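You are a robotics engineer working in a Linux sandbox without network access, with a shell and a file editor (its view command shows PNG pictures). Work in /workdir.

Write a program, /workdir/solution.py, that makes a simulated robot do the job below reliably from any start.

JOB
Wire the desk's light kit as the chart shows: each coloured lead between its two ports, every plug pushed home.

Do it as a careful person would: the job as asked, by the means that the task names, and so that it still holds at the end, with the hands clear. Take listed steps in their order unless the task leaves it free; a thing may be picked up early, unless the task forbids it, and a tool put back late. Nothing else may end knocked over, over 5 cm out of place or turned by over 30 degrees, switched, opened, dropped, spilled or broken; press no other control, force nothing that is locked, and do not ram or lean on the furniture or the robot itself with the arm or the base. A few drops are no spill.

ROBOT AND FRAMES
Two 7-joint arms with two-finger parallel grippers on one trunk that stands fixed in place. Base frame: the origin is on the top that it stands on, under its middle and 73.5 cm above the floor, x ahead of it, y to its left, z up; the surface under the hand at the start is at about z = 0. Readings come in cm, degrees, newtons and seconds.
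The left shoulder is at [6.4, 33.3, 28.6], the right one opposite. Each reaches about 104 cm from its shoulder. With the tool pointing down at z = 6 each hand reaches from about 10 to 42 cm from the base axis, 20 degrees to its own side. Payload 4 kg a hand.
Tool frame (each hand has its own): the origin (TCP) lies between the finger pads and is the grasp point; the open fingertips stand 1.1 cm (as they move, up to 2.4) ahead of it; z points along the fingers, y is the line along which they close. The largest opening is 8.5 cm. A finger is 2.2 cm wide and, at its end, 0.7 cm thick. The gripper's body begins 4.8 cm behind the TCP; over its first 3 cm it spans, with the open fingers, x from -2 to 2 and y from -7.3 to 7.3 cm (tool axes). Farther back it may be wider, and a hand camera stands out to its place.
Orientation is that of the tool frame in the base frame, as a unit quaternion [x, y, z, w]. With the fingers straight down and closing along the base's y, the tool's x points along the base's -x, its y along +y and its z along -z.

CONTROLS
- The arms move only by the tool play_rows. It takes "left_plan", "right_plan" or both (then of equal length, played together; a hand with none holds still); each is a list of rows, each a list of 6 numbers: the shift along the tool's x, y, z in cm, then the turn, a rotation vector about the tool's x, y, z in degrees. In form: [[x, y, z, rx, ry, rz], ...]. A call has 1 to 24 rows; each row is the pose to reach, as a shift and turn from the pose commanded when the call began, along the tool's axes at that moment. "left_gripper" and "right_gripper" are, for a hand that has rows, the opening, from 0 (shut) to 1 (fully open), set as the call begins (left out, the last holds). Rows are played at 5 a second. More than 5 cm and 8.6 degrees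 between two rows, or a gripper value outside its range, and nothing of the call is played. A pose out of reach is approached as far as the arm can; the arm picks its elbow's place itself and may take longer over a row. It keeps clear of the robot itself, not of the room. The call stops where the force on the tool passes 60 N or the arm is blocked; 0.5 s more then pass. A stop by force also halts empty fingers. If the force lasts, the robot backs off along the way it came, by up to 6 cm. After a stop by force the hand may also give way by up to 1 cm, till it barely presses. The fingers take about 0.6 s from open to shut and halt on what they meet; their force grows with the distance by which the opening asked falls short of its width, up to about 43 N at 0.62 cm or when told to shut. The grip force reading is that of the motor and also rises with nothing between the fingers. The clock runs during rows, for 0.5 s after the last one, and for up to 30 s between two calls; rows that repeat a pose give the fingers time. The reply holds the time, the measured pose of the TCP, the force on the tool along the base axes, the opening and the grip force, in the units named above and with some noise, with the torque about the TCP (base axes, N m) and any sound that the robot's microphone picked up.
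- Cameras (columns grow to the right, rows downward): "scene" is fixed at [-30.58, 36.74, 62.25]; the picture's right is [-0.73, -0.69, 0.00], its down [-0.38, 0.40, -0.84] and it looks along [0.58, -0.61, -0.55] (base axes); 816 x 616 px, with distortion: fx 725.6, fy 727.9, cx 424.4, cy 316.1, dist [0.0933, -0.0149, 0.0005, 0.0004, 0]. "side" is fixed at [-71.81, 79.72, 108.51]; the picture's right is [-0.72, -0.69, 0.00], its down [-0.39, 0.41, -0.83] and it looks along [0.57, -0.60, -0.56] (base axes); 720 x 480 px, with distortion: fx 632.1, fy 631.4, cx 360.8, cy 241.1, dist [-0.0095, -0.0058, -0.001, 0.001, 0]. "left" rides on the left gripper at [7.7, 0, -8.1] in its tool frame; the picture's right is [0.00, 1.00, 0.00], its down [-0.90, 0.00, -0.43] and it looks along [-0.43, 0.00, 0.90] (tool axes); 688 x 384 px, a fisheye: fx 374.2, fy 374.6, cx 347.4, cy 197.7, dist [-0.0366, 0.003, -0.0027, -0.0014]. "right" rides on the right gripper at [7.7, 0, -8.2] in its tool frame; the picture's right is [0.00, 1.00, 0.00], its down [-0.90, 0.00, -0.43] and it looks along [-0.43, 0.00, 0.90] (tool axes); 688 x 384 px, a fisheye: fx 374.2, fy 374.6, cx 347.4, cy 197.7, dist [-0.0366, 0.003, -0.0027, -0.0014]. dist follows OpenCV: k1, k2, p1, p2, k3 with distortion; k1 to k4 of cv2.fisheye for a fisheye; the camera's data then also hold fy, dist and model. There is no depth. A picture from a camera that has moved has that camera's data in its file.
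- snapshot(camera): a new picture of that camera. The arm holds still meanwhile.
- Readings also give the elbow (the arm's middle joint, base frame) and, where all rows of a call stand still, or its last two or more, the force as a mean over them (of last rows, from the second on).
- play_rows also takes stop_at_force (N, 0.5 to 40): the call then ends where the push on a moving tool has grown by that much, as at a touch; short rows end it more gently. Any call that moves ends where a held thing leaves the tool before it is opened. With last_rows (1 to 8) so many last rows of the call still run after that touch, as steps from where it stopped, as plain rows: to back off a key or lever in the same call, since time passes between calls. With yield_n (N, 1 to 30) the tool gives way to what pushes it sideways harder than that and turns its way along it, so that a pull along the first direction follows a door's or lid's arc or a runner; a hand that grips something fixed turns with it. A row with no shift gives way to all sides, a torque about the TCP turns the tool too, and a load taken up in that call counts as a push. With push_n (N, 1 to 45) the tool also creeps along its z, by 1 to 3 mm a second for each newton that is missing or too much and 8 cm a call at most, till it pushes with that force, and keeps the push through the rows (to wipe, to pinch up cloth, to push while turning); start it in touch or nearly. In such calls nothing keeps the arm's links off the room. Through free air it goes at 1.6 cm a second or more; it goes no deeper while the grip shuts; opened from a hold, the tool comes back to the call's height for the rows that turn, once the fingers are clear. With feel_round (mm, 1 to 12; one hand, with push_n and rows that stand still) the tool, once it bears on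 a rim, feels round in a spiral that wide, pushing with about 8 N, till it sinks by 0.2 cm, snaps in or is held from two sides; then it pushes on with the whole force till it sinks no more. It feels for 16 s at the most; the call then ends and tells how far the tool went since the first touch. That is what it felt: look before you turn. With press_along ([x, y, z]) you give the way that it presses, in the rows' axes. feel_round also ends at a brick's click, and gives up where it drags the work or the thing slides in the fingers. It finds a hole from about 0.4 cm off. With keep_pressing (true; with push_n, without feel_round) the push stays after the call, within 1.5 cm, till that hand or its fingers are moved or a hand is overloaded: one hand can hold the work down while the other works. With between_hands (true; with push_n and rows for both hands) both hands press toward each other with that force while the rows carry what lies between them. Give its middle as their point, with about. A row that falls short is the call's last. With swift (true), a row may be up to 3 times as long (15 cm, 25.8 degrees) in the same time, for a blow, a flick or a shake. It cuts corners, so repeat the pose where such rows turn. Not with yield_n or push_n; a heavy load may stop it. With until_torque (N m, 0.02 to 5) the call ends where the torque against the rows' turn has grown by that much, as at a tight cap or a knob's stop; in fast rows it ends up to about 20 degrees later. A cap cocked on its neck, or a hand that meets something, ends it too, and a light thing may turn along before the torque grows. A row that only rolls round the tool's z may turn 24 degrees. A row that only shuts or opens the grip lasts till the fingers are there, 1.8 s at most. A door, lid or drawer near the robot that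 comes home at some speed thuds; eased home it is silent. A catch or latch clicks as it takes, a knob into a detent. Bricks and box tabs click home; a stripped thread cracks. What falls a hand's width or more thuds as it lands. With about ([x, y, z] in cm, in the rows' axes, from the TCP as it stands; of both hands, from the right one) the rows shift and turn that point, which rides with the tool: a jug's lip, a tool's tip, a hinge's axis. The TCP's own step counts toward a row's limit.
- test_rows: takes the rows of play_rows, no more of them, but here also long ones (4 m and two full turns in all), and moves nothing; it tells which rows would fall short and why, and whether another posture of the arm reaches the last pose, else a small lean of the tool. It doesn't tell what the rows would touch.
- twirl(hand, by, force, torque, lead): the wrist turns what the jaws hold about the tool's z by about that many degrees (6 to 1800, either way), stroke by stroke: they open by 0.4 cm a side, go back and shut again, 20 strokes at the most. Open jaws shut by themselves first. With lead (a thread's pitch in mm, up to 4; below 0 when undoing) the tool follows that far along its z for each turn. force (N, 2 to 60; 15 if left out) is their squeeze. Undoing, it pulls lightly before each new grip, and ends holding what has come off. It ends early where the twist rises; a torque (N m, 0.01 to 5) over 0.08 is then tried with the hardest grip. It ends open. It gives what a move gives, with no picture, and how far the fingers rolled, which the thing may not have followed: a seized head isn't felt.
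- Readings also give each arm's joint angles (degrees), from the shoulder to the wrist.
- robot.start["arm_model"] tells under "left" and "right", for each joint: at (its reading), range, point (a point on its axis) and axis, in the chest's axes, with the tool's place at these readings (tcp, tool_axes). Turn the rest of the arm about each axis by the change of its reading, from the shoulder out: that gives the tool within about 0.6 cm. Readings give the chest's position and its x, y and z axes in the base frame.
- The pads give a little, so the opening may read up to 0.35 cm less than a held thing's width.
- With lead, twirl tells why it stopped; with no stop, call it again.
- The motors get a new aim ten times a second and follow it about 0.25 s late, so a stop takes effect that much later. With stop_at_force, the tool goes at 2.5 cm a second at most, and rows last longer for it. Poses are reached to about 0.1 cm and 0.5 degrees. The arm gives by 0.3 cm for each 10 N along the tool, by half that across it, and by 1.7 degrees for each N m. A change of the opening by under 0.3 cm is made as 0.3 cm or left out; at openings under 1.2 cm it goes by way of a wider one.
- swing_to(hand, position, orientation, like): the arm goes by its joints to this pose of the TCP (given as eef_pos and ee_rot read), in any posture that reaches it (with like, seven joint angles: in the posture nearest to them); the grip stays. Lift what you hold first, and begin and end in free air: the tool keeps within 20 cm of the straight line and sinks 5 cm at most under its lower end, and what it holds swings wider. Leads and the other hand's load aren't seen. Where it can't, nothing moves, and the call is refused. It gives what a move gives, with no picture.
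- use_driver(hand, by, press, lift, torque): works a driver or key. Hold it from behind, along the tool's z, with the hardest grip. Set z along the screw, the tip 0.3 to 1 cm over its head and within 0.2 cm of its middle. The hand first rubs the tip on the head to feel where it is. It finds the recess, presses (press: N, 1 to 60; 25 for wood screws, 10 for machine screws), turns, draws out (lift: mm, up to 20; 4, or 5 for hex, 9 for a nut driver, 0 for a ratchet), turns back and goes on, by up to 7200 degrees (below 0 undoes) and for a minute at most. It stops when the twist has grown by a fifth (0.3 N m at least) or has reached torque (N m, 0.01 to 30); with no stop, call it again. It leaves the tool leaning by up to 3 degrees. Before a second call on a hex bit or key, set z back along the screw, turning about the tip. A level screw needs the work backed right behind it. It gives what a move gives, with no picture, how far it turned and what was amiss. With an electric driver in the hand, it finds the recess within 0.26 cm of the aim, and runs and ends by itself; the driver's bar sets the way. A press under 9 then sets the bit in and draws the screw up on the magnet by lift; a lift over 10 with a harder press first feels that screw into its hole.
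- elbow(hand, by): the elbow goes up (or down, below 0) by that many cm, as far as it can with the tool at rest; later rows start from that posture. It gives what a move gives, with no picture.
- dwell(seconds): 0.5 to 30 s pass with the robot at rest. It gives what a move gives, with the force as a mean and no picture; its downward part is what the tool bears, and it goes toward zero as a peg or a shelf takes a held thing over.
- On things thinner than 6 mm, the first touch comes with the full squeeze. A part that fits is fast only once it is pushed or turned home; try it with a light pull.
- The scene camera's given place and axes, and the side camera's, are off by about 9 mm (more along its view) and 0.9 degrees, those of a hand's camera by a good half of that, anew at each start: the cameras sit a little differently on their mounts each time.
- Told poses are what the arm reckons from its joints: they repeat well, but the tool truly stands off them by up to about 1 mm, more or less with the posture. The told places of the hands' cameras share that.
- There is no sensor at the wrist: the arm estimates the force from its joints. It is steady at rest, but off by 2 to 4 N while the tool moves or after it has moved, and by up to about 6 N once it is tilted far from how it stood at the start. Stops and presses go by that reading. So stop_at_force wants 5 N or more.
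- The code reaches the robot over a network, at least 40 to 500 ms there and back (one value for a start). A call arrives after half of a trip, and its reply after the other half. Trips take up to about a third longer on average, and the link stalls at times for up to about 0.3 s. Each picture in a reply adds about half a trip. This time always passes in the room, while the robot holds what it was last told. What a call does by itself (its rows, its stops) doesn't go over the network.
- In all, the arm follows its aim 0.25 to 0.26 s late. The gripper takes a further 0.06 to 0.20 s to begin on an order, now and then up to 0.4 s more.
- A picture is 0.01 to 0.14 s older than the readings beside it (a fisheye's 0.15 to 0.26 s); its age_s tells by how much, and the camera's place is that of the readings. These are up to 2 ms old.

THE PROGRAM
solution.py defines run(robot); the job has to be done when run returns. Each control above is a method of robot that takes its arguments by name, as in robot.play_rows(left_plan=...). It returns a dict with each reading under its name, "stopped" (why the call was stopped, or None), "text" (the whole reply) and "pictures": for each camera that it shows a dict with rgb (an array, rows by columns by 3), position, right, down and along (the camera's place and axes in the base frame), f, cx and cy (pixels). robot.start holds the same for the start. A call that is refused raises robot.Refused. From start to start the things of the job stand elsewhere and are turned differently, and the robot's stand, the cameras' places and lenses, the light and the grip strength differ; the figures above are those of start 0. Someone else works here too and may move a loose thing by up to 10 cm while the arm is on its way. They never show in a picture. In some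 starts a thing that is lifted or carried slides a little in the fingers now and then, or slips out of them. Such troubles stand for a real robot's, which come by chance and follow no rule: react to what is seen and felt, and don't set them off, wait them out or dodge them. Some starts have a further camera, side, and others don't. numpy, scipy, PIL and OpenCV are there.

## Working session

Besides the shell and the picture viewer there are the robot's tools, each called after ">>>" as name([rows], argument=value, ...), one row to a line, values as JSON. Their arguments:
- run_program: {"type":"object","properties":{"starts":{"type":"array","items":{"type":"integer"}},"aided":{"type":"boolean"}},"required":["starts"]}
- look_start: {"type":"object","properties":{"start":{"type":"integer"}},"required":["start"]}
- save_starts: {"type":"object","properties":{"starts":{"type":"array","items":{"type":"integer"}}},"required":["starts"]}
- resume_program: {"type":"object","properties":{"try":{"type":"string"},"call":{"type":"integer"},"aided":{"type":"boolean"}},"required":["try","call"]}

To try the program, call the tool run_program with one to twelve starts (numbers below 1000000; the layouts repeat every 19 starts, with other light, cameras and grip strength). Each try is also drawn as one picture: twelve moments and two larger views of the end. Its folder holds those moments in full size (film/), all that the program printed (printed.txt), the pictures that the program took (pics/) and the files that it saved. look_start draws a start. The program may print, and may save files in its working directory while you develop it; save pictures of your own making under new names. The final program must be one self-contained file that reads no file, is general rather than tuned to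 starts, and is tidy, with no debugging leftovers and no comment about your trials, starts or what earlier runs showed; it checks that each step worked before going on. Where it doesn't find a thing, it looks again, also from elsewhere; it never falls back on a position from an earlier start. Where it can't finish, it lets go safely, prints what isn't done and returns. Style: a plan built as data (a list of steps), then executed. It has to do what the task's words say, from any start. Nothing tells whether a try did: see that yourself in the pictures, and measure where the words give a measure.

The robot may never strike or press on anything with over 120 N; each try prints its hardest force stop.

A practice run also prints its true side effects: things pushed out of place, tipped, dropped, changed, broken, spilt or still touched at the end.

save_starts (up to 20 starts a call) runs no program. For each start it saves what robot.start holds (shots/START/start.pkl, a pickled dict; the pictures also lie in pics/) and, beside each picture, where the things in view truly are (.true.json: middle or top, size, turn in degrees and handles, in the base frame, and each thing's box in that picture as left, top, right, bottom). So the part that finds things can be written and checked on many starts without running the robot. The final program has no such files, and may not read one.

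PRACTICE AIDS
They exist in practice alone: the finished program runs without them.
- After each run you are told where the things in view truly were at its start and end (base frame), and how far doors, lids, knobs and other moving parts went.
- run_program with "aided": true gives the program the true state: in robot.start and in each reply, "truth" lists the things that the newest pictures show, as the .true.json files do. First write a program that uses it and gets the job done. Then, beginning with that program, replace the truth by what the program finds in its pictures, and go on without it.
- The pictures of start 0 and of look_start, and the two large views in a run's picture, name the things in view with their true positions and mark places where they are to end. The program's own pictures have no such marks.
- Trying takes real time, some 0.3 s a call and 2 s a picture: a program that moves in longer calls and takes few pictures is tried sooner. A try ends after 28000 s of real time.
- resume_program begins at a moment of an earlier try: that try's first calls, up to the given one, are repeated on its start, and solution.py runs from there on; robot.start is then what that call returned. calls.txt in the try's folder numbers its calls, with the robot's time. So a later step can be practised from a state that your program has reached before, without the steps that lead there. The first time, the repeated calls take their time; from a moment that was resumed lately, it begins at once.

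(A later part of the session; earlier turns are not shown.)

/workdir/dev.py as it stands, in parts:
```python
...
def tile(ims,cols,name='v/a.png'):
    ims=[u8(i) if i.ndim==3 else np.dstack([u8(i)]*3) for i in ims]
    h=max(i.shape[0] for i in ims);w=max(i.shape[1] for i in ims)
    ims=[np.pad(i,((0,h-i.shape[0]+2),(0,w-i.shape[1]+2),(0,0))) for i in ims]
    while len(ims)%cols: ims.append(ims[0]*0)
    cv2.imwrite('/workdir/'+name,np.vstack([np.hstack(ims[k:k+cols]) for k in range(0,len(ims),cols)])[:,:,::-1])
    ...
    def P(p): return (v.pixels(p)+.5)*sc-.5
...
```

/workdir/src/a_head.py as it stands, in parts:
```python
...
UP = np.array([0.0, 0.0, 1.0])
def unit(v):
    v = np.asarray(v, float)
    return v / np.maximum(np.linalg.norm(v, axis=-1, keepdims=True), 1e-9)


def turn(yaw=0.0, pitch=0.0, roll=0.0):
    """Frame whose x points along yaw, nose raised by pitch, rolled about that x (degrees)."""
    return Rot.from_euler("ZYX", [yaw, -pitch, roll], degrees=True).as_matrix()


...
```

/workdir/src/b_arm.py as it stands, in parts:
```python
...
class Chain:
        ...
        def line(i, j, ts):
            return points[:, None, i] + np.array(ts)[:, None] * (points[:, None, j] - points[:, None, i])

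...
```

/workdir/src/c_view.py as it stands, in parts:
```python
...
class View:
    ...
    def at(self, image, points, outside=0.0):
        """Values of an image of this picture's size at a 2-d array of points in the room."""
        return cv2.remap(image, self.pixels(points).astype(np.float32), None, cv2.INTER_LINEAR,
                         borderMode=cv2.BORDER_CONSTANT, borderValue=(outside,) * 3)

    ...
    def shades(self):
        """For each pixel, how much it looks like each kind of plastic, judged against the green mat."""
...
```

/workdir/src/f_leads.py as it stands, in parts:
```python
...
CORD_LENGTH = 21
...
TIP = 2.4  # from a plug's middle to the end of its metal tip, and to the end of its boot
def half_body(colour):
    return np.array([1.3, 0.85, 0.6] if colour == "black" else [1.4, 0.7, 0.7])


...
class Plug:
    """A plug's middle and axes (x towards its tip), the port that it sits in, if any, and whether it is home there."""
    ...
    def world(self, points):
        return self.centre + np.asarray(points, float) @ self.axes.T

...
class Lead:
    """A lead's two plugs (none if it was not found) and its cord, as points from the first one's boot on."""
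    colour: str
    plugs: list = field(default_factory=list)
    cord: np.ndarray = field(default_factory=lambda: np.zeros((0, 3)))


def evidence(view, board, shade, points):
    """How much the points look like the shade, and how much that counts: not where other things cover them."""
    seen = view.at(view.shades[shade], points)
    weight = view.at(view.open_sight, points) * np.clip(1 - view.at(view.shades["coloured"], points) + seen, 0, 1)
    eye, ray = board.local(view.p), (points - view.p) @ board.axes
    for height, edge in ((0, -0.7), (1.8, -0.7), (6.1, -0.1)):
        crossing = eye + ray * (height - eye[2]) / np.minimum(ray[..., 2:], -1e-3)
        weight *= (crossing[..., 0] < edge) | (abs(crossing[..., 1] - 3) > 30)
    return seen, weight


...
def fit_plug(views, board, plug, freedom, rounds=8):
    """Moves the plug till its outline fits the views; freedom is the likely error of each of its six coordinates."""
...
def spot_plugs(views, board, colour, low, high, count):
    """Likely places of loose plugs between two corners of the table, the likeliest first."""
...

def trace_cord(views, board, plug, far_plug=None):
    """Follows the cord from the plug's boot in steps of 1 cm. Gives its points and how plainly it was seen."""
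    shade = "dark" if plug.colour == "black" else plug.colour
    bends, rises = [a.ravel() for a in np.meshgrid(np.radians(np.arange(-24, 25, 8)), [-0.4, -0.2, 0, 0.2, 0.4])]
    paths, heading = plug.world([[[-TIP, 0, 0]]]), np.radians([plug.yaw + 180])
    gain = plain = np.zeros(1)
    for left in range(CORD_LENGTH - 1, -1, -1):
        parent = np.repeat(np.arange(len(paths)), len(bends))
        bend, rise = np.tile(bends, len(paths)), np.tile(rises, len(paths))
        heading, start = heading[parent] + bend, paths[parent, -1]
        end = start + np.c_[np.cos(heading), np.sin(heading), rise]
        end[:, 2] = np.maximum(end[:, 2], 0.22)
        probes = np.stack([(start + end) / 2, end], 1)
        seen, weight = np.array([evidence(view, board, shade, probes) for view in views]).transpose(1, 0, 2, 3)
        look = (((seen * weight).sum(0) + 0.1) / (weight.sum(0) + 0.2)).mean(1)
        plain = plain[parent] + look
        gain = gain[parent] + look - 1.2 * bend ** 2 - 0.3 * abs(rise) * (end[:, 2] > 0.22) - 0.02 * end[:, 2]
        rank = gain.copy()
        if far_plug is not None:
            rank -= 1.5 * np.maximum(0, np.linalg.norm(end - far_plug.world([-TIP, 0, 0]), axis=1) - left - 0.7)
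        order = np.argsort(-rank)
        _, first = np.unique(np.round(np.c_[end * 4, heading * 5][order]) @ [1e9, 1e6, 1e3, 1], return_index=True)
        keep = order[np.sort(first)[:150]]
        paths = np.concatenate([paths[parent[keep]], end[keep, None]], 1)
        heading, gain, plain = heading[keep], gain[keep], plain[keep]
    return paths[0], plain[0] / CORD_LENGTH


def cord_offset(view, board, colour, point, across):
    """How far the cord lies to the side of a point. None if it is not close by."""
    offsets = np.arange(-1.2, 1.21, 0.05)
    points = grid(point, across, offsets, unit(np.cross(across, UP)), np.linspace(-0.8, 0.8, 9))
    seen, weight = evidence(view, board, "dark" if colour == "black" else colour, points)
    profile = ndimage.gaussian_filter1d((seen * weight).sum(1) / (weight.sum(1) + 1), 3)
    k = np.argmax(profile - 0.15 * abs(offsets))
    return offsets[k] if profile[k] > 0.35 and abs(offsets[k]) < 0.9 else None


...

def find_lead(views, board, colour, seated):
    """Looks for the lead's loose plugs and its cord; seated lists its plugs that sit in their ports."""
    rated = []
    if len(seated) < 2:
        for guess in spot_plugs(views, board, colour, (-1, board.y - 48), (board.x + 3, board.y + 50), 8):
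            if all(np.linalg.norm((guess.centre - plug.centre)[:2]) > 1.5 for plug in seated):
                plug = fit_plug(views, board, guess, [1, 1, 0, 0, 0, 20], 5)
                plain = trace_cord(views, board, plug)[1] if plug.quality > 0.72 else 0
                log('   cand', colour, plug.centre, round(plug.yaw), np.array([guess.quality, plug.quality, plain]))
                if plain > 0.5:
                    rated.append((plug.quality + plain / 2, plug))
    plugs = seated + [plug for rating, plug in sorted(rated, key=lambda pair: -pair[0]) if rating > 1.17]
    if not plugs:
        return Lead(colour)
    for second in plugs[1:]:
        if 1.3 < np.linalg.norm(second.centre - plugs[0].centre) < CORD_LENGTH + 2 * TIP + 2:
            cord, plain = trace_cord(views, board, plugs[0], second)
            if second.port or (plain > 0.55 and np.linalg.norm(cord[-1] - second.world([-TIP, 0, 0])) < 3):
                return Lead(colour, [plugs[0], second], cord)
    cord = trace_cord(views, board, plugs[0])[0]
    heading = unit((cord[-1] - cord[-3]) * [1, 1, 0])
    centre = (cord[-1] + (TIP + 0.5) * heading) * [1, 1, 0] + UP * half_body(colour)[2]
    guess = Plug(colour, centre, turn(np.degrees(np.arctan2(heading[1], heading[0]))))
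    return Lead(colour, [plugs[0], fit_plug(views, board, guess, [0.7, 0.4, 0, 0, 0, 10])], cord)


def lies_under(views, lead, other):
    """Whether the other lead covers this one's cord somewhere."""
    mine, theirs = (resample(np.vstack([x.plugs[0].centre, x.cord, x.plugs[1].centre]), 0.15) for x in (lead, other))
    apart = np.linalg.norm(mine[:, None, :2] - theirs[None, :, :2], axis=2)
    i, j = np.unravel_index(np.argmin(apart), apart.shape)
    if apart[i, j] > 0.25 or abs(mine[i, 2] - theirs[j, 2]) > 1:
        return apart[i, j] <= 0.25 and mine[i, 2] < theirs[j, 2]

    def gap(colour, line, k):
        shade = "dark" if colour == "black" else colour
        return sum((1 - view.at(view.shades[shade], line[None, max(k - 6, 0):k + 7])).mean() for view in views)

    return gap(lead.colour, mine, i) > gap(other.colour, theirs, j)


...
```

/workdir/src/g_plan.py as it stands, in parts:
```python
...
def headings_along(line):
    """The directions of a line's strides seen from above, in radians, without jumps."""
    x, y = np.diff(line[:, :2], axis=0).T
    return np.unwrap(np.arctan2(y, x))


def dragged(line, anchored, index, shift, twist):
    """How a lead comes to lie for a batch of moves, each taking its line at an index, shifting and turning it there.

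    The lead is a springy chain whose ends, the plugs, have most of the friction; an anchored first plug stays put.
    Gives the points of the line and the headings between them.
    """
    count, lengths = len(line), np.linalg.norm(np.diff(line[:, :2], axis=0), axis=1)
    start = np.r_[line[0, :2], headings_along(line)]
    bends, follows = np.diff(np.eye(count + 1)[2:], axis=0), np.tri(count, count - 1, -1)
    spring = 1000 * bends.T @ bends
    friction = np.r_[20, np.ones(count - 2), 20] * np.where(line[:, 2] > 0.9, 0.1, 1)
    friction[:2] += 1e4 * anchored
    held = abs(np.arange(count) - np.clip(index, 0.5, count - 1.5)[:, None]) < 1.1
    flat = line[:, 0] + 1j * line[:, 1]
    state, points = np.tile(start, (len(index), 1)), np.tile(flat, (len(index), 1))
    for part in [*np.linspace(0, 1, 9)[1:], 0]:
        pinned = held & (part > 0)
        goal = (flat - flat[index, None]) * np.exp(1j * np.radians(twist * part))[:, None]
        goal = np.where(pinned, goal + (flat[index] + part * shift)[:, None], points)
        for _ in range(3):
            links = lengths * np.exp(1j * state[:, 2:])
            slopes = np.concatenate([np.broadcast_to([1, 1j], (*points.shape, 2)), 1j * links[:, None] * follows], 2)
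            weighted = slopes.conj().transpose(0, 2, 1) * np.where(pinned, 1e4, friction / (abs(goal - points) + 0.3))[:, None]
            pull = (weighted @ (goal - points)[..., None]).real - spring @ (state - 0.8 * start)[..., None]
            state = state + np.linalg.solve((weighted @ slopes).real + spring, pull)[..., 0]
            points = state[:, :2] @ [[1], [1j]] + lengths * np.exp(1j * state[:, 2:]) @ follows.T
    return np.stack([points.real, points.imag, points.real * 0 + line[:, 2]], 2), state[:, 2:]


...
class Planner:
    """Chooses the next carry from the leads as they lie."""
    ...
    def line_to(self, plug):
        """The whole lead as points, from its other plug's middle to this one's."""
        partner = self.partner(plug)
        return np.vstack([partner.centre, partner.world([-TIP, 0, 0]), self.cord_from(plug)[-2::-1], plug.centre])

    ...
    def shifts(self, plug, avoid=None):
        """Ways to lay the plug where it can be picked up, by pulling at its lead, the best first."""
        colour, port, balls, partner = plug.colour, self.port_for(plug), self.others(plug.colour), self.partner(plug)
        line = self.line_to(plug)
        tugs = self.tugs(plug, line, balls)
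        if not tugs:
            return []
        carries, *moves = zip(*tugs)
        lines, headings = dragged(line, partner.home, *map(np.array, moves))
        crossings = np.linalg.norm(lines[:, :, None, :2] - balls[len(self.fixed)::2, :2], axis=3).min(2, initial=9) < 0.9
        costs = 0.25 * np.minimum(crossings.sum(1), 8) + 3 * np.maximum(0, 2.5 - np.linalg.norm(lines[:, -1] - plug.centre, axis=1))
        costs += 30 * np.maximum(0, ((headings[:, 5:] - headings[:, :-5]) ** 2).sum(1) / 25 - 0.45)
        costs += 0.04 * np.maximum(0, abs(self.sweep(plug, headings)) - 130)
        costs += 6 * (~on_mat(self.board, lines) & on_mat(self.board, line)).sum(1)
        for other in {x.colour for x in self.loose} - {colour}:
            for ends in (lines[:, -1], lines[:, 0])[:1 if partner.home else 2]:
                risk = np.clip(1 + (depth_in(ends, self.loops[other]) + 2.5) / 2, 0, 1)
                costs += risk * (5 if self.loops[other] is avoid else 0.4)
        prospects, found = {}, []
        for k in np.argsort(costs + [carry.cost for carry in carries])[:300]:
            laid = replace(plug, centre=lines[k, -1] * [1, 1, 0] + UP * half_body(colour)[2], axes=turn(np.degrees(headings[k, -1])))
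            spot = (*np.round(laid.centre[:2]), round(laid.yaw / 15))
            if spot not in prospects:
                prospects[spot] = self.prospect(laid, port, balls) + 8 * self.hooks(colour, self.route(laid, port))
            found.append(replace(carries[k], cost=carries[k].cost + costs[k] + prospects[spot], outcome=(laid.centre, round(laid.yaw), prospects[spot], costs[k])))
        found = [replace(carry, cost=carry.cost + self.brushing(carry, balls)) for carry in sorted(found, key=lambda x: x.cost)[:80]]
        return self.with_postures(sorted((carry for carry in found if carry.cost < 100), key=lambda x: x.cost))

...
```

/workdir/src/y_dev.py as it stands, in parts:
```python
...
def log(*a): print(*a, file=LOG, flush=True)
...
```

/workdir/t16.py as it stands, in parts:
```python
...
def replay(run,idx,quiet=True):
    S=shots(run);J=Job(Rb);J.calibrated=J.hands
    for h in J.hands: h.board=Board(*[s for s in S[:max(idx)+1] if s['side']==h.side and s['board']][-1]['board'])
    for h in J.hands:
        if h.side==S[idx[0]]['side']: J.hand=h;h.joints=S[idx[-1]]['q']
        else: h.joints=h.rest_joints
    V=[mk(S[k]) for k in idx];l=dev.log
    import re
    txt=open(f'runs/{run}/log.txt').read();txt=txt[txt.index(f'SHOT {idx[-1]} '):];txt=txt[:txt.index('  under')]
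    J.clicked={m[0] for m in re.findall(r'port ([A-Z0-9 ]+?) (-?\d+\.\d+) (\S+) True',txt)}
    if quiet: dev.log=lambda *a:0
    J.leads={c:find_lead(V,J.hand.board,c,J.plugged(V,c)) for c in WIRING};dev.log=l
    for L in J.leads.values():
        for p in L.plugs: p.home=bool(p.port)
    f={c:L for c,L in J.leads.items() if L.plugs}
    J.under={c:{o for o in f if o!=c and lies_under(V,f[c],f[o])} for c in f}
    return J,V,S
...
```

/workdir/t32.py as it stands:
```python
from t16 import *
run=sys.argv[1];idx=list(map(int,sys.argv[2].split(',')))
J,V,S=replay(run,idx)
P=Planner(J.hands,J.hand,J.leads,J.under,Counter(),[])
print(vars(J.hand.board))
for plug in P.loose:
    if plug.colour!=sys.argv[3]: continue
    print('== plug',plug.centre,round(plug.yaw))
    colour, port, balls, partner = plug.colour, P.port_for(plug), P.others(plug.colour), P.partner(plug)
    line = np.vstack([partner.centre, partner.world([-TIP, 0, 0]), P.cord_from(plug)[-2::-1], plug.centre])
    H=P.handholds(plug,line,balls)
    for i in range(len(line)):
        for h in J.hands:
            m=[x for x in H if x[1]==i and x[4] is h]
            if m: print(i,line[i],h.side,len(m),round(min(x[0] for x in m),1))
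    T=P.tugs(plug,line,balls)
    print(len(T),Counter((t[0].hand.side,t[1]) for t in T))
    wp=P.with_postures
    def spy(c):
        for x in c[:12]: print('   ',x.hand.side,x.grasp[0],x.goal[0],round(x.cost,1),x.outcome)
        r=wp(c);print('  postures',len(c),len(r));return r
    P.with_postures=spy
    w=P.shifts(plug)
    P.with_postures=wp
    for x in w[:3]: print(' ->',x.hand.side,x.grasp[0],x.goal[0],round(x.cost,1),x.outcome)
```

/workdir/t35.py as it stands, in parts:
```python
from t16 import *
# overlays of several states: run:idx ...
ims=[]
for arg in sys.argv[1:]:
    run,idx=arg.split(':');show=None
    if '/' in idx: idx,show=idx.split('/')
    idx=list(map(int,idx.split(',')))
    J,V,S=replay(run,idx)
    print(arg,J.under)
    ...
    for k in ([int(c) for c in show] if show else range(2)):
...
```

```bash
cd /workdir && grep -h -A1 "^CARRY [a-z]* None" runs/01[6-8]*/log.txt | grep -v "^--" | paste - - | python -c "
import sys,re
for l in sys.stdin:
    m=re.match(r'CARRY (\w+) None (\w+) \[(.*?)\] (\S+) grasp \[(.*?)\].*?goal \[(.*?)\] (None|\[.*?\]) (\S+) .*OUTCOME \(array\(\[(.*?)\]\), (\S+), (?:np.float64\()?([\d.]+)\)?, np.float64\((\S+)\)\) (\S+) (\S+)',l)
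    if not m: continue
    f=lambda s:','.join('%.0f'%float(x) for x in s.replace(',',' ').split()[:2])
    if m[14]=='True' and float(m[8])>6.5: print(m[1][:3],m[2][0],f(m[3]),m[4],'g',f(m[5]),'>',f(m[6]),'tw',m[13],'cost',m[8],'pros %.1f shape %.1f'%(float(m[11]),float(m[12])),'out',f(m[9]),m[10])
" | sort | uniq | awk '!s[$1$3]++' | head -50; python t32.py 018_start18 32,33 yellow | cut -c1-200 | tail -32
```

```text
blu l 21,-23 -52 g 21,-23 > 13,-18 tw 1 cost 7.1 pros 0.5 shape 1.6 out 12,-18 -126
blu l 27,-13 44 g 21,-25 > 22,-30 tw -19 cost 7.3 pros 0.3 shape 0.7 out 26,-16 32
red l 22,22 105 g 22,18 > 17,14 tw 48 cost 10.9 pros 0.3 shape 3.7 out 13,17 139
red r 19,22 116 g 21,17 > 18,12 tw 35 cost 10.2 pros 0.5 shape 4.0 out 13,18 131
red r 24,22 99 g 24,19 > 16,14 tw 14 cost 10.7 pros 0.4 shape 4.7 out 15,18 113
red r 26,22 91 g 25,18 > 21,16 tw 19 cost 14.7 pros 0.6 shape 7.2 out 20,21 101
red r 31,-0 -57 g 23,4 > 27,4 tw 41 cost 62.9 pros 12.6 shape 44.1 out 33,2 -47
yel l 10,-46 -128 g 16,-42 > 22,-44 tw 22 cost 17.3 pros 1.6 shape 6.1 out 17,-51 -91
yel l 10,-47 -128 g 17,-41 > 24,-43 tw 25 cost 16.1 pros 2.0 shape 5.3 out 17,-51 -110
yel l 11,-46 -128 g 16,-42 > 22,-41 tw 17 cost 16.8 pros 2.3 shape 5.6 out 15,-50 -103
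yel l 11,-47 -128 g 18,-40 > 22,-40 tw 38 cost 16.1 pros 2.1 shape 5.8 out 16,-50 -99
yel l 16,-42 -106 g 19,-29 > 20,-26 tw 34 cost 7.2 pros 3.7 shape 0.0 out 18,-39 -85
yel l 17,-37 -98 g 19,-25 > 21,-22 tw 15 cost 7.0 pros 3.9 shape 0.0 out 19,-34 -80
yel l 19,-27 78 g 18,-30 > 20,-32 tw 1 cost 10.0 pros 0.3 shape 0.2 out 21,-29 60
yel l 20,-27 73 g 19,-30 > 21,-31 tw -11 cost 6.7 pros 0.3 shape 0.5 out 22,-28 54
yel l 20,-28 72 g 19,-31 > 20,-34 tw -14 cost 7.2 pros 0.3 shape 0.2 out 22,-31 50
yel l 20,-34 -88 g 20,-21 > 21,-25 tw 11 cost 6.7 pros 3.6 shape 0.0 out 20,-38 -93
yel l 25,-36 21 g 19,-36 > 19,-31 tw 35 cost 13.2 pros 0.9 shape 4.0 out 25,-29 51
yel l 26,-35 15 g 23,-34 > 19,-28 tw 16 cost 7.1 pros 0.2 shape 0.9 out 23,-29 61
yel l 26,-36 11 g 20,-34 > 18,-32 tw 58 cost 8.7 pros 0.3 shape 0.5 out 23,-29 60
yel l 27,-46 -32 g 21,-33 > 23,-26 tw 18 cost 9.3 pros 1.4 shape 1.3 out 26,-42 -19
yel l 5,-39 -150 g 27,-32 > 28,-31 tw 64 cost 25.9 pros 15.9 shape 2.9 out 8,-40 -171
yel l 6,-14 165 g 10,-15 > 13,-14 tw 44 cost 7.0 pros 0.3 shape 1.3 out 8,-16 -157
yel l 9,-45 -133 g 15,-42 > 18,-43 tw 37 cost 17.5 pros 2.7 shape 5.3 out 14,-49 -105
yel r 10,-31 134 g 26,-41 > 28,-41 tw 11 cost 24.1 pros 16.1 shape 1.2 out 11,-32 122
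yel r 18,-27 86 g 25,-42 > 26,-40 tw 24 cost 15.4 pros 1.4 shape 5.9 out 17,-27 86
9 [ 20.88 -22.59   1.7 ] left 6 5.0
9 [ 20.88 -22.59   1.7 ] right 2 7.6
10 [ 20.11 -23.23   1.5 ] left 6 5.0
10 [ 20.11 -23.23   1.5 ] right 2 7.5
11 [ 19.55 -24.06   1.1 ] left 5 5.0
11 [ 19.55 -24.06   1.1 ] right 2 7.5
12 [ 18.98 -24.89   0.7 ] left 5 2.1
12 [ 18.98 -24.89   0.7 ] right 2 4.8
13 [ 18.54 -25.78   0.5 ] left 5 2.0
14 [ 18.23 -26.73   0.5 ] left 5 1.8
15 [ 18.05 -27.72   0.5 ] left 5 2.1
16 [ 17.88 -28.7    0.5 ] left 5 2.5
17 [ 17.84 -29.7    0.5 ] left 3 3.9
18 [ 17.8 -30.7   0.5] left 2 4.7
23 [ 17.25 -37.15   0.7 ] left 2 3.6
500 Counter({('left', 15): 89, ('left', 13): 71, ('left', 12): 67, ('left', 14): 59, ('left', 16): 49, ('left', 17): 36, ('left', 23): 19, ('left', 11): 14, ('left', 10): 11, ('left', 9): 11, ('left',
    left [ 18.05 -27.72   2.42] [ 19.96 -14.31   2.57] 6.2 (array([ 13.74, -23.23,   0.7 ]), -102, np.float64(1.4431116756247846), np.float64(0.6196806190799476))
    left [ 18.98 -24.89   2.42] [ 22.43 -21.88   2.57] 6.9 (array([ 18.83, -34.61,   0.7 ]), -83, np.float64(4.085759931807121), np.float64(0.0))
    left [ 18.32 -26.38   2.58] [ 19.7  -14.35   2.73] 7.0 (array([ 16.  , -25.63,   0.7 ]), -83, np.float64(1.2459436854825), np.float64(1.6171607291040462))
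    left [ 18.54 -25.78   2.42] [ 22.87 -14.39   2.57] 7.2 (array([ 16.85, -26.22,   0.7 ]), -78, np.float64(1.2532974444307958), np.float64(2.197227159117359))
    left [ 18.32 -26.38   2.58] [ 21.28 -24.33   2.73] 7.4 (array([ 18.85, -35.33,   0.7 ]), -84, np.float64(4.085759931807121), np.float64(0.23518032230339792))
    left [ 18.12 -27.36   2.58] [ 18.88 -18.53   2.73] 7.5 (array([ 19.8 , -29.02,   0.7 ]), -59, np.float64(1.7483608327033788), np.float64(2.3403753176404267))
    left [ 19.15 -24.6    2.58] [ 24.26 -17.6    2.73] 7.6 (array([ 19.15, -31.58,   0.7 ]), -71, np.float64(4.27984426013189), np.float64(0.0))
    left [ 18.32 -26.38   2.58] [ 22.32 -19.07   2.73] 7.7 (array([ 19.22, -30.92,   0.7 ]), -69, np.float64(4.08483332292742), np.float64(0.0))
    left [ 18.32 -26.38   2.58] [ 19.91 -20.25   2.73] 7.7 (array([ 18.86, -31.86,   0.7 ]), -72, np.float64(4.27984426013189), np.float64(0.0))
    left [ 18.32 -26.38   2.58] [ 22.45 -18.5    2.73] 7.8 (array([ 18.47, -30.28,   0.7 ]), -72, np.float64(4.428393884245343), np.float64(0.0))
    left [ 18.12 -27.36   2.58] [ 20.2  -17.77   2.73] 8.2 (array([ 17.18, -28.43,   0.7 ]), -76, np.float64(4.528295534352295), np.float64(0.2549170891530489))
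    left [ 18.54 -25.78   2.42] [ 19.41 -17.54   2.57] 8.3 (array([ 15.4 , -29.17,   0.7 ]), -88, np.float64(5.026978379008253), np.float64(0.0))
  postures 66 27
 -> left [ 18.05 -27.72   2.42] [ 19.96 -14.31   2.57] 7.2 (array([ 13.74, -23.23,   0.7 ]), -102, np.float64(1.4431116756247846), np.float64(0.6196806190799476))
 -> left [ 18.98 -24.89   2.42] [ 22.43 -21.88   2.57] 7.6 (array([ 18.83, -34.61,   0.7 ]), -83, np.float64(4.085759931807121), np.float64(0.0))
 -> left [ 19.15 -24.6    2.58] [ 24.26 -17.6    2.73] 7.8 (array([ 19.15, -31.58,   0.7 ]), -71, np.float64(4.27984426013189), np.float64(0.0))
```

```bash
cd /workdir && python - <<'EOF'
import re
p='src/f_leads.py';s=open(p).read()
a=s.index('def trace_cord');b=s.index('def cord_offset')
s=s[:a]+'''def follow_cord(views, board, plug, far_plug, bends, rises):
    """Follows the cord from the plug's boot in steps of 1 cm. Gives its points, how plainly each is seen, and a mark."""
    shade = "dark" if plug.colour == "black" else plug.colour
    bends, rises = [a.ravel() for a in np.meshgrid(np.radians(np.union1d(bends, np.negative(bends))),
                                                   np.union1d(rises, np.negative(rises)))]
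    paths, heading = plug.world([np.outer(np.linspace(TIP, -TIP, 7), [1, 0, 0])]), np.radians([plug.yaw + 180])
    gain, plain = np.zeros(1), np.ones((1, 1))
    for left in range(CORD_LENGTH - 1, -1, -1):
        parent = np.repeat(np.arange(len(paths)), len(bends))
        bend, rise = np.tile(bends, len(paths)), np.tile(rises, len(paths))
        heading, start = heading[parent] + bend, paths[parent, -1]
        end = start + unit(np.c_[np.cos(heading), np.sin(heading), rise])
        end[:, 2] = np.maximum(end[:, 2], 0.22)
        probes = np.stack([(start + end) / 2, end], 1)
        seen, weight = np.array([evidence(view, board, shade, probes) for view in views]).transpose(1, 0, 2, 3)
        look = (((seen * weight).sum(0) + 0.1) / (weight.sum(0) + 0.2)).mean(1)
        look *= np.linalg.norm(paths[parent, :-1, :2] - end[:, None, :2], axis=2).min(1) > 0.85
        gain = gain[parent] + look - np.minimum(1.2 * bend ** 2, 0.6 * abs(bend)) \\
            - 0.3 * abs(rise) * (end[:, 2] > 0.22) - 0.02 * end[:, 2]
        rank = gain.copy()
        if far_plug is not None:
            rank -= 1.5 * np.maximum(0, np.linalg.norm(end - far_plug.world([-TIP, 0, 0]), axis=1) - left - 0.7)
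        order = np.argsort(-rank)[:3000]
        _, first = np.unique(np.round(np.c_[end * 4, heading * 5][order]) @ [1e9, 1e6, 1e3, 1], return_index=True)
        keep = order[np.sort(first)[:150]]
        paths = np.concatenate([paths[parent[keep]], end[keep, None]], 1)
        heading, gain, plain = heading[keep], gain[keep], np.c_[plain[parent[keep]], look[keep]]
    return paths[0, -CORD_LENGTH - 1:], plain[0], gain[0] / CORD_LENGTH


def trace_cord(views, board, plug, far_plug=None):
    """Follows the cord as a smooth curve or, if it gets lost that way, with kinks."""
    smooth = follow_cord(views, board, plug, far_plug, (0, 8, 16, 24), (0, 0.2, 0.4))
    if (smooth[1] < 0.35).sum() < 3:
        return smooth
    kinked = follow_cord(views, board, plug, far_plug, (0, 8, 18, 32, 50, 75, 105), (0, 0.35, 0.9))
    return kinked if kinked[2] > smooth[2] + 0.04 else smooth


'''+s[b:]
a=s.index('def find_lead');b=s.index('def lies_under')
s=s[:a]+'''def find_lead(views, board, colour, seated):
    """Looks for the lead's loose plugs and its cord; seated lists its plugs that sit in their ports."""
    rated = []
    if len(seated) < 2:
        for guess in spot_plugs(views, board, colour, (-1, board.y - 48), (board.x + 3, board.y + 50), 8):
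            if all(np.linalg.norm((guess.centre - plug.centre)[:2]) > 1.0 for plug in seated):
                plug = fit_plug(views, board, guess, [1, 1, 0, 0, 0, 20], 5)
                mark = trace_cord(views, board, plug)[2] if plug.quality > 0.72 else 0
                log('   cand', colour, plug.centre, round(plug.yaw), np.array([guess.quality, plug.quality, mark]))
                if mark > 0.45:
                    rated.append((plug.quality + mark / 2, plug))
    plugs = seated + [plug for rating, plug in sorted(rated, key=lambda pair: -pair[0]) if rating > 1.14]
    if not plugs:
        return Lead(colour)
    for second in plugs[1:]:
        if 1.3 < np.linalg.norm(second.centre - plugs[0].centre) < CORD_LENGTH + 2 * TIP + 2:
            cord, plain, mark = trace_cord(views, board, plugs[0], second)
            if second.port or (mark > 0.5 and np.linalg.norm(cord[-1] - second.world([-TIP, 0, 0])) < 3):
                return Lead(colour, [plugs[0], second], cord, plain)
    cord, plain, _ = trace_cord(views, board, plugs[0])
    heading = unit((cord[-1] - cord[-3]) * [1, 1, 0])
    centre = (cord[-1] + (TIP + 0.5) * heading) * [1, 1, 0] + UP * half_body(colour)[2]
    guess = Plug(colour, centre, turn(np.degrees(np.arctan2(heading[1], heading[0]))))
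    return Lead(colour, [plugs[0], fit_plug(views, board, guess, [0.7, 0.4, 0, 0, 0, 10])], cord, plain)


'''+s[b:]
s=s.replace('''    """A lead's two plugs (none if it was not found) and its cord, as points from the first one's boot on."""
    colour: str
    plugs: list = field(default_factory=list)
    cord: np.ndarray = field(default_factory=lambda: np.zeros((0, 3)))
''','''    """A lead's two plugs (none if not found), its cord as points from the first one's boot on, and how plain each is."""
    colour: str
    plugs: list = field(default_factory=list)
    cord: np.ndarray = field(default_factory=lambda: np.zeros((0, 3)))
    plain: np.ndarray = None
''')
s=s.replace('''    seen = view.at(view.shades[shade], points)
    weight = view.at(view.open_sight, points) * np.clip(1 - view.at(view.shades["coloured"], points) + seen, 0, 1)
''','''    layers = np.dstack([view.shades[shade], view.shades["coloured"], view.open_sight])
    seen, coloured, open_sight = np.moveaxis(view.at(layers, points), 2, 0)
    weight = open_sight * np.clip(1 - coloured + seen, 0, 1)
''')
open(p,'w').write(s)
EOF
time python t35.py 018_start18:35,36/0 018_start18:62,63,64,65,66/0 018_start18:81,82,83,84,85/0 018_start18:128,129,130,131,132/0 018_start12:41,42/0 018_start17:61,62,63,64,65/0 2>&1 | grep "018\|yel\|red \[" | cut -c1-250
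```

```text
018_start18:35,36/0 {'black': set(), 'red': set(), 'yellow': set(), 'blue': set()}
   red [([21.5, 7.5, 0.7], 59, np.float32(0.98), None), ([15.3, -16.1, 0.7], -89, np.float32(0.98), None)]
   yellow [([30.9, -21.0, 3.7], -1, np.float32(0.94), 'DIMMER A'), ([11.5, -21.7, 0.7], -153, np.float32(0.98), None)]
   truth [('bla', [28.5, 8.9, 0.6], 76, 90), ('bla', [30.1, -15.4, 0.6], -69, 90), ('red', [21.4, 7.5, 0.7], 58, 90), ('red', [15.3, -16.1, 0.7], -87, 90), ('yel', [11.4, -21.7, 0.7], -153, 90)]
018_start18:62,63,64,65,66/0 {'black': set(), 'red': set(), 'yellow': set(), 'blue': set()}
   red [([21.5, 7.5, 0.7], 59, np.float32(0.98), None), ([15.3, -16.1, 0.7], -88, np.float32(0.98), None)]
   yellow [([30.9, -21.1, 3.7], 1, np.float32(0.95), 'DIMMER A'), ([14.4, -26.1, 0.7], -132, np.float32(0.98), None)]
   truth [('bla', [24.6, 6.7, 0.6], 53, 90), ('bla', [24.2, -15.0, 0.6], -54, 90), ('red', [21.4, 7.5, 0.7], 58, 90), ('red', [15.3, -16.1, 0.7], -87, 90), ('yel', [14.4, -26.1, 0.7], -132, 90)]
018_start18:81,82,83,84,85/0 {'black': set(), 'red': set(), 'yellow': set(), 'blue': set()}
   red [([15.2, -16.1, 0.7], -89, np.float32(0.97), None), ([21.5, 7.5, 0.7], 59, np.float32(0.96), None)]
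   yellow [([24.5, -13.9, 0.7], -121, np.float32(0.97), None), ([30.8, -12.2, 0.7], -72, np.float32(0.92), None)]
   truth [('bla', [24.0, 8.3, 0.6], 46, 90), ('red', [21.4, 7.5, 0.7], 58, 90), ('red', [15.3, -16.1, 0.7], -87, 90), ('yel', [30.8, -12.2, 0.9], -71, 90), ('yel', [24.5, -13.9, 0.8], -32, 87)]
018_start18:128,129,130,131,132/0 {'black': set(), 'red': set(), 'yellow': {'blue'}, 'blue': set()}
   red [([31.1, -8.8, 3.7], 0, np.float32(0.98), 'POWER 12 V'), ([31.1, -16.5, 3.7], 0, np.float32(0.98), 'DIMMER IN')]
   yellow [([30.9, -32.0, 3.7], 0, np.float32(0.93), 'SPOT'), ([24.1, -28.5, 0.7], 89, np.float32(0.86), None)]
   truth [('yel', [24.1, -28.3, 0.7], 89, 90)]
018_start12:41,42/0 {'black': set(), 'red': set(), 'yellow': set(), 'blue': {'yellow'}}
   red [([23.4, 1.3, 0.7], 63, np.float32(0.99), None), ([19.1, -22.9, 0.7], -83, np.float32(0.98), None)]
   yellow [([31.0, -41.9, 3.7], 0, np.float32(0.97), 'SPOT'), ([25.9, -35.0, 0.7], 17, np.float32(0.98), None)]
   truth [('bla', [27.8, -1.0, 0.6], 73, 90), ('bla', [27.8, -25.4, 0.6], -72, 90), ('red', [23.4, 1.0, 0.7], 63, 90), ('red', [19.1, -23.0, 0.7], -83, 90), ('yel', [25.9, -35.1, 0.8], 17, 90)]
018_start17:61,62,63,64,65/0 {'black': set(), 'red': {'black'}, 'yellow': set(), 'blue': {'yellow'}}
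   red [([30.8, 1.3, 3.7], -1, np.float32(0.73), 'POWER 12 V'), ([18.5, 17.8, 0.7], 121, np.float32(0.09), None)]
   yellow [([31.0, -10.9, 3.7], 0, np.float32(0.94), 'DIMMER A'), ([31.0, -21.9, 3.7], 0, np.float32(0.94), 'SPOT')]
real	0m34.465s
user	0m34.164s
sys	0m0.488s
```

View /workdir/v/a.png

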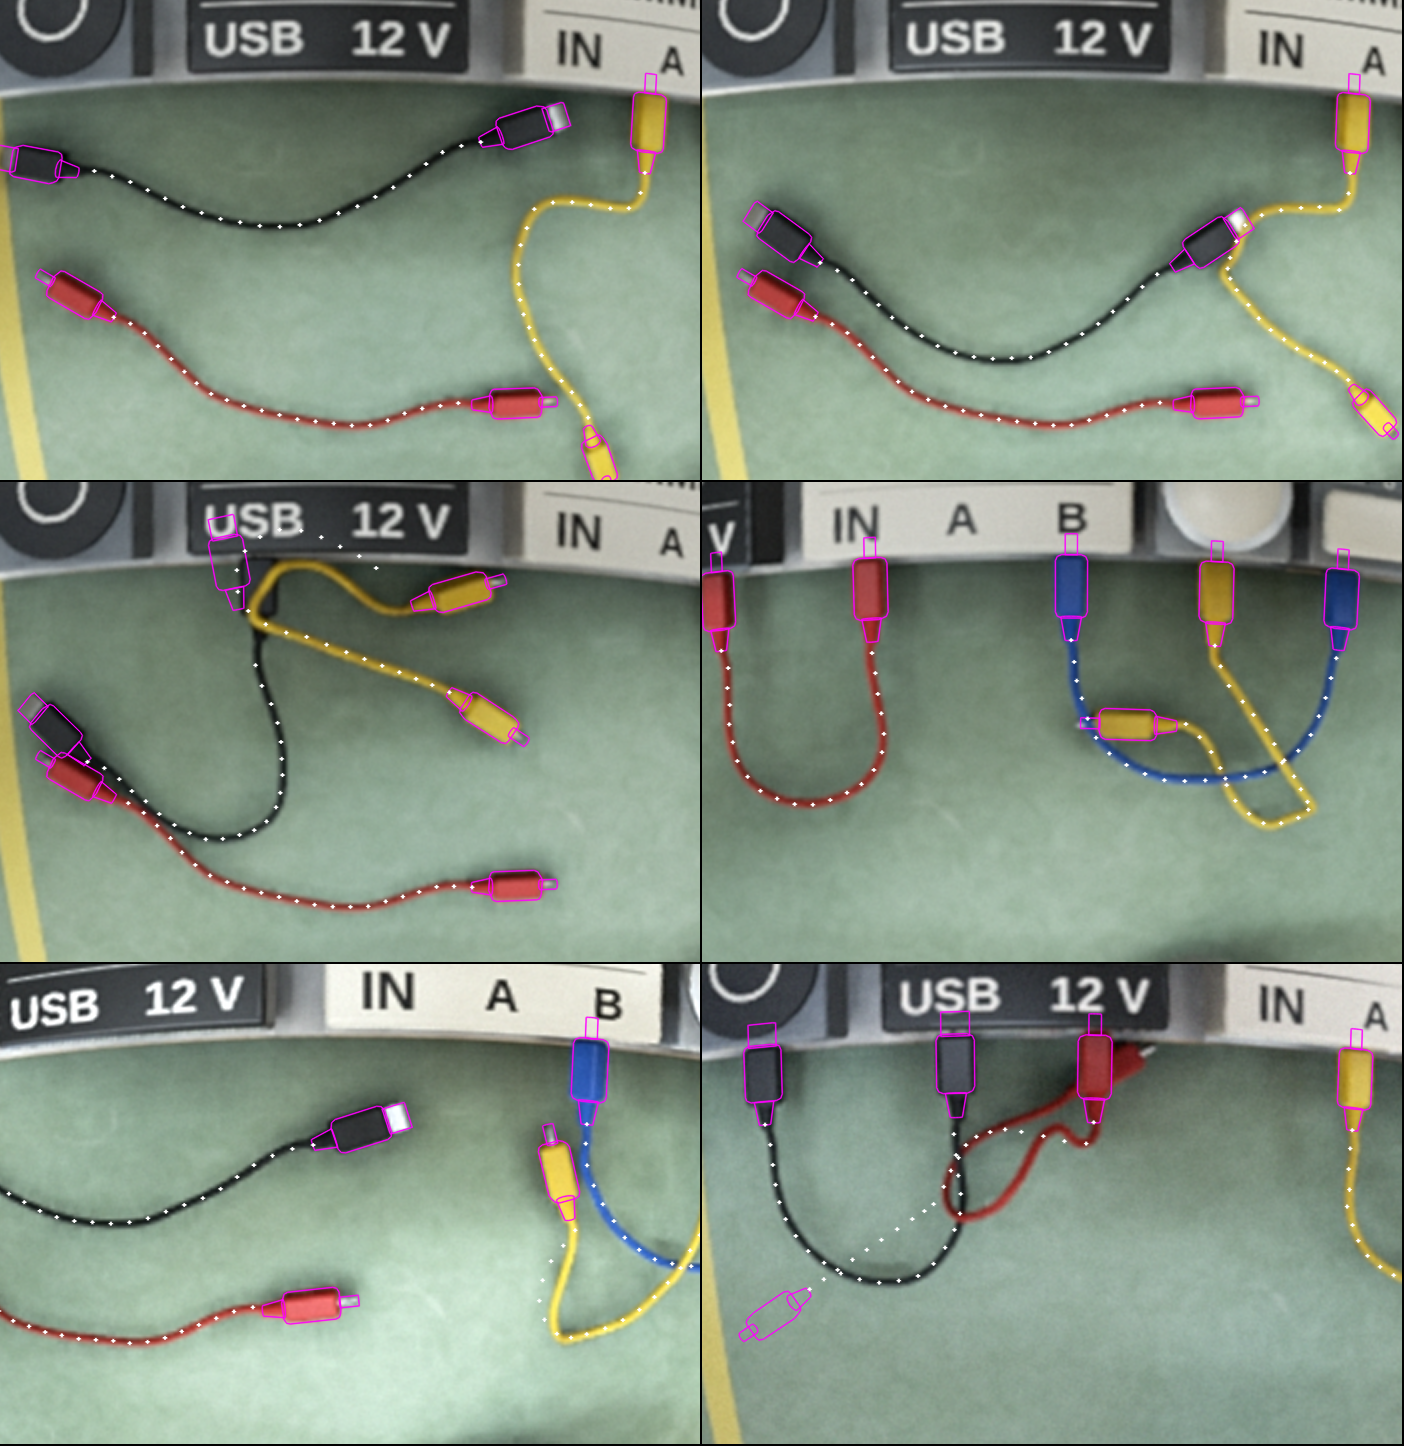

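```bash
cd /workdir && python - <<'EOF'
p='src/f_leads.py';s=open(p).read()
a=s.index('def trace_cord');b=s.index('def cord_offset')
s=s[:a]+'''def trace_cord(views, board, plug, far_plug=None):
    """Follows the cord as a smooth curve or, if it gets lost that way, with kinks and also from its other end."""
    points, plain, mark = follow_cord(views, board, plug, far_plug, (0, 8, 16, 24), (0, 0.2, 0.4))
    traces, kinks = [(points, plain, mark + 0.03)], ((0, 8, 18, 32, 50, 75, 105), (0, 0.35, 0.9))
    if (plain < 0.65).sum() > 2:
        traces.append(follow_cord(views, board, plug, far_plug, *kinks))
        if far_plug is not None:
            points, plain, mark = follow_cord(views, board, far_plug, plug, *kinks)
            if np.linalg.norm(points[-1] - plug.world([-TIP, 0, 0])) < 1.5:
                traces.append((points[::-1], plain[::-1], mark))
    return max(traces, key=lambda trace: trace[2])


'''+s[b:]
s=s.replace("if mark > 0.45:","if mark > 0.48:").replace("rating > 1.14","rating > 1.155").replace("mark > 0.5 and","mark > 0.53 and")
open(p,'w').write(s)
EOF
cat > t37.py <<'EOF'
# replay all surveys of runs, compare the plugs found with the truth (aided) or with the log
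from t16 import *
import re,t16
from functools import lru_cache
t16.shots=lru_cache(1)(shots)
for run in sys.argv[2:]:
    L=open(f'runs/{run}/log.txt').read().splitlines();cur=[];sets=[]
    for l in L:
        m=re.match(r'\s*SHOT (\d+) survey',l)
        if m: cur.append(int(m[1]))
        elif l.startswith('  under'): sets.append([cur,[]]);cur=[]
        m=re.match(r'\s*rank (\w+) (.*?) \[(.*?)\] (\S+) (\S+) harm',l)
        if m: sets[-1][1].append((m[1],np.array(m[3].split(),float),float(m[5])))
    bad=0;t0=time.time();sets=sets[:17:int(sys.argv[1])]
    for idx,ranks in sets:
        J,V,S=replay(run,idx[:2])
        T=[(t['name'].split()[0],np.array(t['centre'])) for k in idx[:2] for t in S[k]['truth'] or [] if 'plug' in t['name']] or [r[:2] for r in ranks if r[2]>.7]
        for c,Ld in J.leads.items():
            for name,p in T:
                if name[:3]==c[:3] and not any(np.linalg.norm((p-x.centre)[:2])<.7 and (x.quality>.7 or x.port) for x in Ld.plugs):
                    print('  MISS',run,idx,c,p,[(x.centre.round(1).tolist(),round(float(x.quality),2)) for x in Ld.plugs]);break
            if Ld.plugs:
                e=np.linalg.norm(Ld.cord[-1]-Ld.plugs[1].world([-TIP,0,0]));n=(Ld.plain<.5).sum()
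                if e>1.8 or n>4: print('  cord',run,idx,c,round(e,1),n)
    print(run,len(sets),round((time.time()-t0)/len(sets),1),'s each',flush=True)
EOF
(OMP_NUM_THREADS=1 python t37.py 1 018_start0 018_start1 018_start4 018_start5 018_start7 018_start8 > v/o1.txt 2>&1 &  OMP_NUM_THREADS=1 python t37.py 1 018_start11 018_start12 018_start15 018_start16 018_start17 018_start18 > v/o2.txt 2>&1; wait); cat v/o1.txt v/o2.txt | cut -c1-200
```

```text
018_start0 11 3.3 s each
018_start1 15 4.3 s each
018_start4 12 3.5 s each
018_start5 11 3.6 s each
018_start7 11 3.3 s each
018_start8 14 3.1 s each
018_start11 13 3.2 s each
018_start12 17 6.5 s each
018_start15 15 2.7 s each
018_start16 13 3.8 s each
  MISS 018_start17 [61, 62, 63, 64, 65] red [30.8  0.1  0.8] [([30.8, 1.3, 3.7], 0.75), ([16.5, 15.0, 0.7], 0.09)]
  cord 018_start17 [61, 62, 63, 64, 65] red 0.5 10
  MISS 018_start17 [67, 68, 69, 70, 71] red [30.8  0.1  0.8] [([30.8, 1.3, 3.7], 0.74), ([20.9, 19.5, 0.7], 0.09)]
  cord 018_start17 [67, 68, 69, 70, 71] red 0.5 9
  MISS 018_start17 [73, 74, 75, 76, 77] red [30.8  0.1  0.8] [([30.9, 1.2, 3.7], 0.74), ([20.9, 18.7, 0.7], 0.09)]
  cord 018_start17 [73, 74, 75, 76, 77] red 0.5 9
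  MISS 018_start17 [79, 80, 81, 82, 83] red [30.8  0.1  0.8] [([30.8, 1.3, 3.7], 0.76), ([20.4, 18.7, 0.7], 0.09)]
  cord 018_start17 [79, 80, 81, 82, 83] red 0.5 10
018_start17 17 3.3 s each
  MISS 018_start18 [74, 75, 76, 77, 78] black [ 25.4 -15.9   0.6] [([24.6, 7.0, 0.6], 0.89), ([25.4, -15.8, 0.6], 0.69)]
  MISS 018_start18 [81, 82, 83, 84, 85] black [31.  -2.8  3.7] [([23.9, 8.4, 0.6], 0.82), ([32.8, -1.7, 0.6], 0.18)]
  cord 018_start18 [81, 82, 83, 84, 85] black 3.5 1
018_start18 17 4.3 s each
```

```bash
cd /workdir && python - <<'EOF'
p='src/g_plan.py';s=open(p).read()
s=s.replace('''    Gives the points of the line and the headings between them.
''','''    Gives the points of the line, the headings between them, and how tightly it is bent on the way (radians a cm).
''')
s=s.replace('''    state, points = np.tile(start, (len(index), 1)), np.tile(flat, (len(index), 1))
''','''    state, points, tightest = np.tile(start, (len(index), 1)), np.tile(flat, (len(index), 1)), 0.0
''')
s=s.replace('''    return np.stack([points.real, points.imag, points.real * 0 + line[:, 2]], 2), state[:, 2:]
''','''        tightest = np.maximum(tightest, abs(state[:, 4:] - state[:, 2:-2]).max(1) / 2)
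    return np.stack([points.real, points.imag, points.real * 0 + line[:, 2]], 2), state[:, 2:], tightest
''')
s=s.replace("lines, headings = dragged(","lines, headings, tightest = dragged(")
open(p,'w').write(s)
EOF
cat > t38.py <<'EOF'
# bend of the cord after each shift, against the model
from t16 import *
import re,t16
from functools import lru_cache
t16.shots=lru_cache(1)(shots)
def bend(line):
    h=headings_along(line);return abs(h[3:]-h[:-3]).max()/3
for run in sys.argv[1:]:
    run=run.split('/')[-1]
    L=open(f'runs/{run}/log.txt').read().splitlines();cur=[];sets=[]
    for l in L:
        m=re.match(r'\s*SHOT (\d+) survey',l)
        if m: cur.append(int(m[1]))
        elif l.startswith('  under'): sets.append(dict(idx=cur));cur=[]
        m=re.match(r'CARRY (\w+) None (\w+) \[(.*?)\] (\S+) grasp \[(.*?)\].*?goal \[(.*?)\] (None|\[.*?\])',l)
        if m: sets[-1].update(c=m[1],p=np.array(m[3].split(),float),g=np.array(m[5].split(),float),goal=np.array(m[6].split(),float))
        if l.startswith('OUTCOME'): sets[-1].update(tw=float(l.split()[-3]),home=l.split()[-2]=='True')
        if l.startswith('SETBACK') and sets: sets[-1]['bad']=1
    for a,b in zip(sets[:14],sets[1:]):
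        if a.get('home') and 'bad' not in a:
            J,V,S=replay(run,a['idx'][:2]);P=Planner(J.hands,J.hand,J.leads,J.under,Counter(),[])
            plug=min(J.leads[a['c']].plugs,key=lambda x:np.linalg.norm(x.centre-a['p']));line=P.line_to(plug)
            i=np.argmin(np.linalg.norm((line-a['g'])[:,:2],axis=1));d=a['goal']-a['g']
            ls,h,t=dragged(line,True,np.array([i]),np.array([d[0]+1j*d[1]]),np.array([a['tw']]))
            J2,_,_=replay(run,b['idx'][:2]);L2=J2.leads[a['c']]
            print(run[4:],a['c'][:3],'i',i,'move %.0f,%.0f'%tuple(d[:2]),a['tw'],'chord %.2f'%(np.linalg.norm((line[i]+d-line[1])[:2])/(i-1)),'before %.2f model %.2f after %.2f'%(bend(line),t[0],bend(L2.cord)),'err %.1f'%np.linalg.norm((ls[0,-1]-L2.plugs[1].centre)[:2]),flush=True)
EOF
(OMP_NUM_THREADS=1 python t38.py runs/018* runs/015* > v/o1.txt 2>&1 &  OMP_NUM_THREADS=1 python t38.py runs/016* runs/017* runs/014* > v/o2.txt 2>&1; wait); cat v/o1.txt v/o2.txt | sort -k13,13n | cut -c1-200
```

```text
start136 yel i 18 move -3,-2 6.0 chord 0.86 before 0.14 model 0.17 after 0.19 err 1.7
start137 bla i 23 move -1,8 -5.0 chord 0.83 before 0.09 model 0.20 after 0.19 err 0.8
start140 bla i 23 move 2,-1 25.0 chord 0.89 before 0.19 model 0.20 after 0.19 err 0.6
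start140 bla i 23 move 2,3 30.0 chord 0.71 before 0.19 model 0.20 after 0.19 err 0.4
start143 red i 21 move 3,1 -24.0 chord 0.76 before 0.23 model 0.26 after 0.23 err 0.6
start145 blu i 21 move -3,0 -3.0 chord 0.65 before 0.28 model 0.26 after 0.23 err 0.5
start224 yel i 23 move -3,1 8.0 chord 0.77 before 0.23 model 0.26 after 0.19 err 0.2
start243 yel i 23 move -4,0 -20.0 chord 0.79 before 0.28 model 0.26 after 0.19 err 0.2
start186 yel i 23 move -5,1 -15.0 chord 0.83 before 0.23 model 0.28 after 0.19 err 0.4
start262 yel i 23 move -5,1 -15.0 chord 0.81 before 0.23 model 0.28 after 0.14 err 0.4
start11 yel i 13 move 1,2 36.0 chord 0.73 before 0.19 model 0.32 after 0.23 err 1.2
start15 yel i 23 move -6,2 -6.0 chord 0.90 before 0.28 model 0.32 after 0.14 err 0.4
start133 red i 23 move -1,-7 1.0 chord 0.58 before 0.23 model 0.33 after 0.23 err 2.5
start1 bla i 18 move 2,4 -12.0 chord 0.75 before 0.23 model 0.34 after 0.28 err 2.1
start7 red i 18 move 1,-7 22.0 chord 0.62 before 0.19 model 0.36 after 0.23 err 4.1
start136 bla i 20 move -0,13 1.0 chord 0.74 before 0.33 model 0.38 after 0.23 err 1.7
start16 red i 20 move 9,-4 -48.0 chord 0.69 before 0.14 model 0.39 after 0.33 err 1.8
start160 yel i 14 move 1,-4 7.0 chord 0.83 before 0.37 model 0.39 after 0.28 err 0.4
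start133 bla i 16 move 6,-5 25.0 chord 0.82 before 0.19 model 0.40 after 0.33 err 2.2
start15 yel i 23 move -5,2 0.0 chord 0.91 before 0.23 model 0.42 after 0.14 err 0.3
start11 yel i 15 move -1,9 -32.0 chord 0.89 before 0.23 model 0.44 after 0.37 err 2.2
start160 yel i 12 move 0,3 29.0 chord 0.86 before 0.14 model 0.44 after 0.37 err 1.9
start170 yel i 13 move 3,3 15.0 chord 0.60 before 0.15 model 0.44 after 0.42 err 0.9
start8 yel i 12 move 1,3 34.0 chord 0.78 before 0.14 model 0.46 after 0.37 err 1.7
start170 yel i 12 move 2,-4 11.0 chord 0.77 before 0.42 model 0.47 after 0.42 err 1.5
start11 yel i 18 move -1,5 -9.0 chord 0.88 before 0.37 model 0.48 after 0.33 err 0.8
start12 blu i 23 move -3,1 -57.0 chord 0.69 before 0.28 model 0.49 after 0.33 err 0.4
start17 red i 5 move 1,2 37.0 chord 0.87 before 0.42 model 0.54 after 0.50 err 2.0
start205 yel i 21 move -5,1 -33.0 chord 0.83 before 0.23 model 0.59 after 0.28 err 0.7
start1 blu i 10 move 2,-6 -19.0 chord 0.72 before 0.23 model 0.66 after 0.42 err 2.3
start18 yel i 13 move 6,11 -48.0 chord 0.61 before 0.14 model 0.69 after 0.40 err 7.0
start152 blu i 23 move -8,6 1.0 chord 0.76 before 0.42 model 0.75 after 0.37 err 0.3
start12 yel i 9 move 2,7 18.0 chord 0.85 before 0.19 model 0.99 after 0.67 err 21.2
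start17 red i 7 move 4,1 41.0 chord 0.50 before 0.50 model 1.23 after 0.53 err 20.8
```

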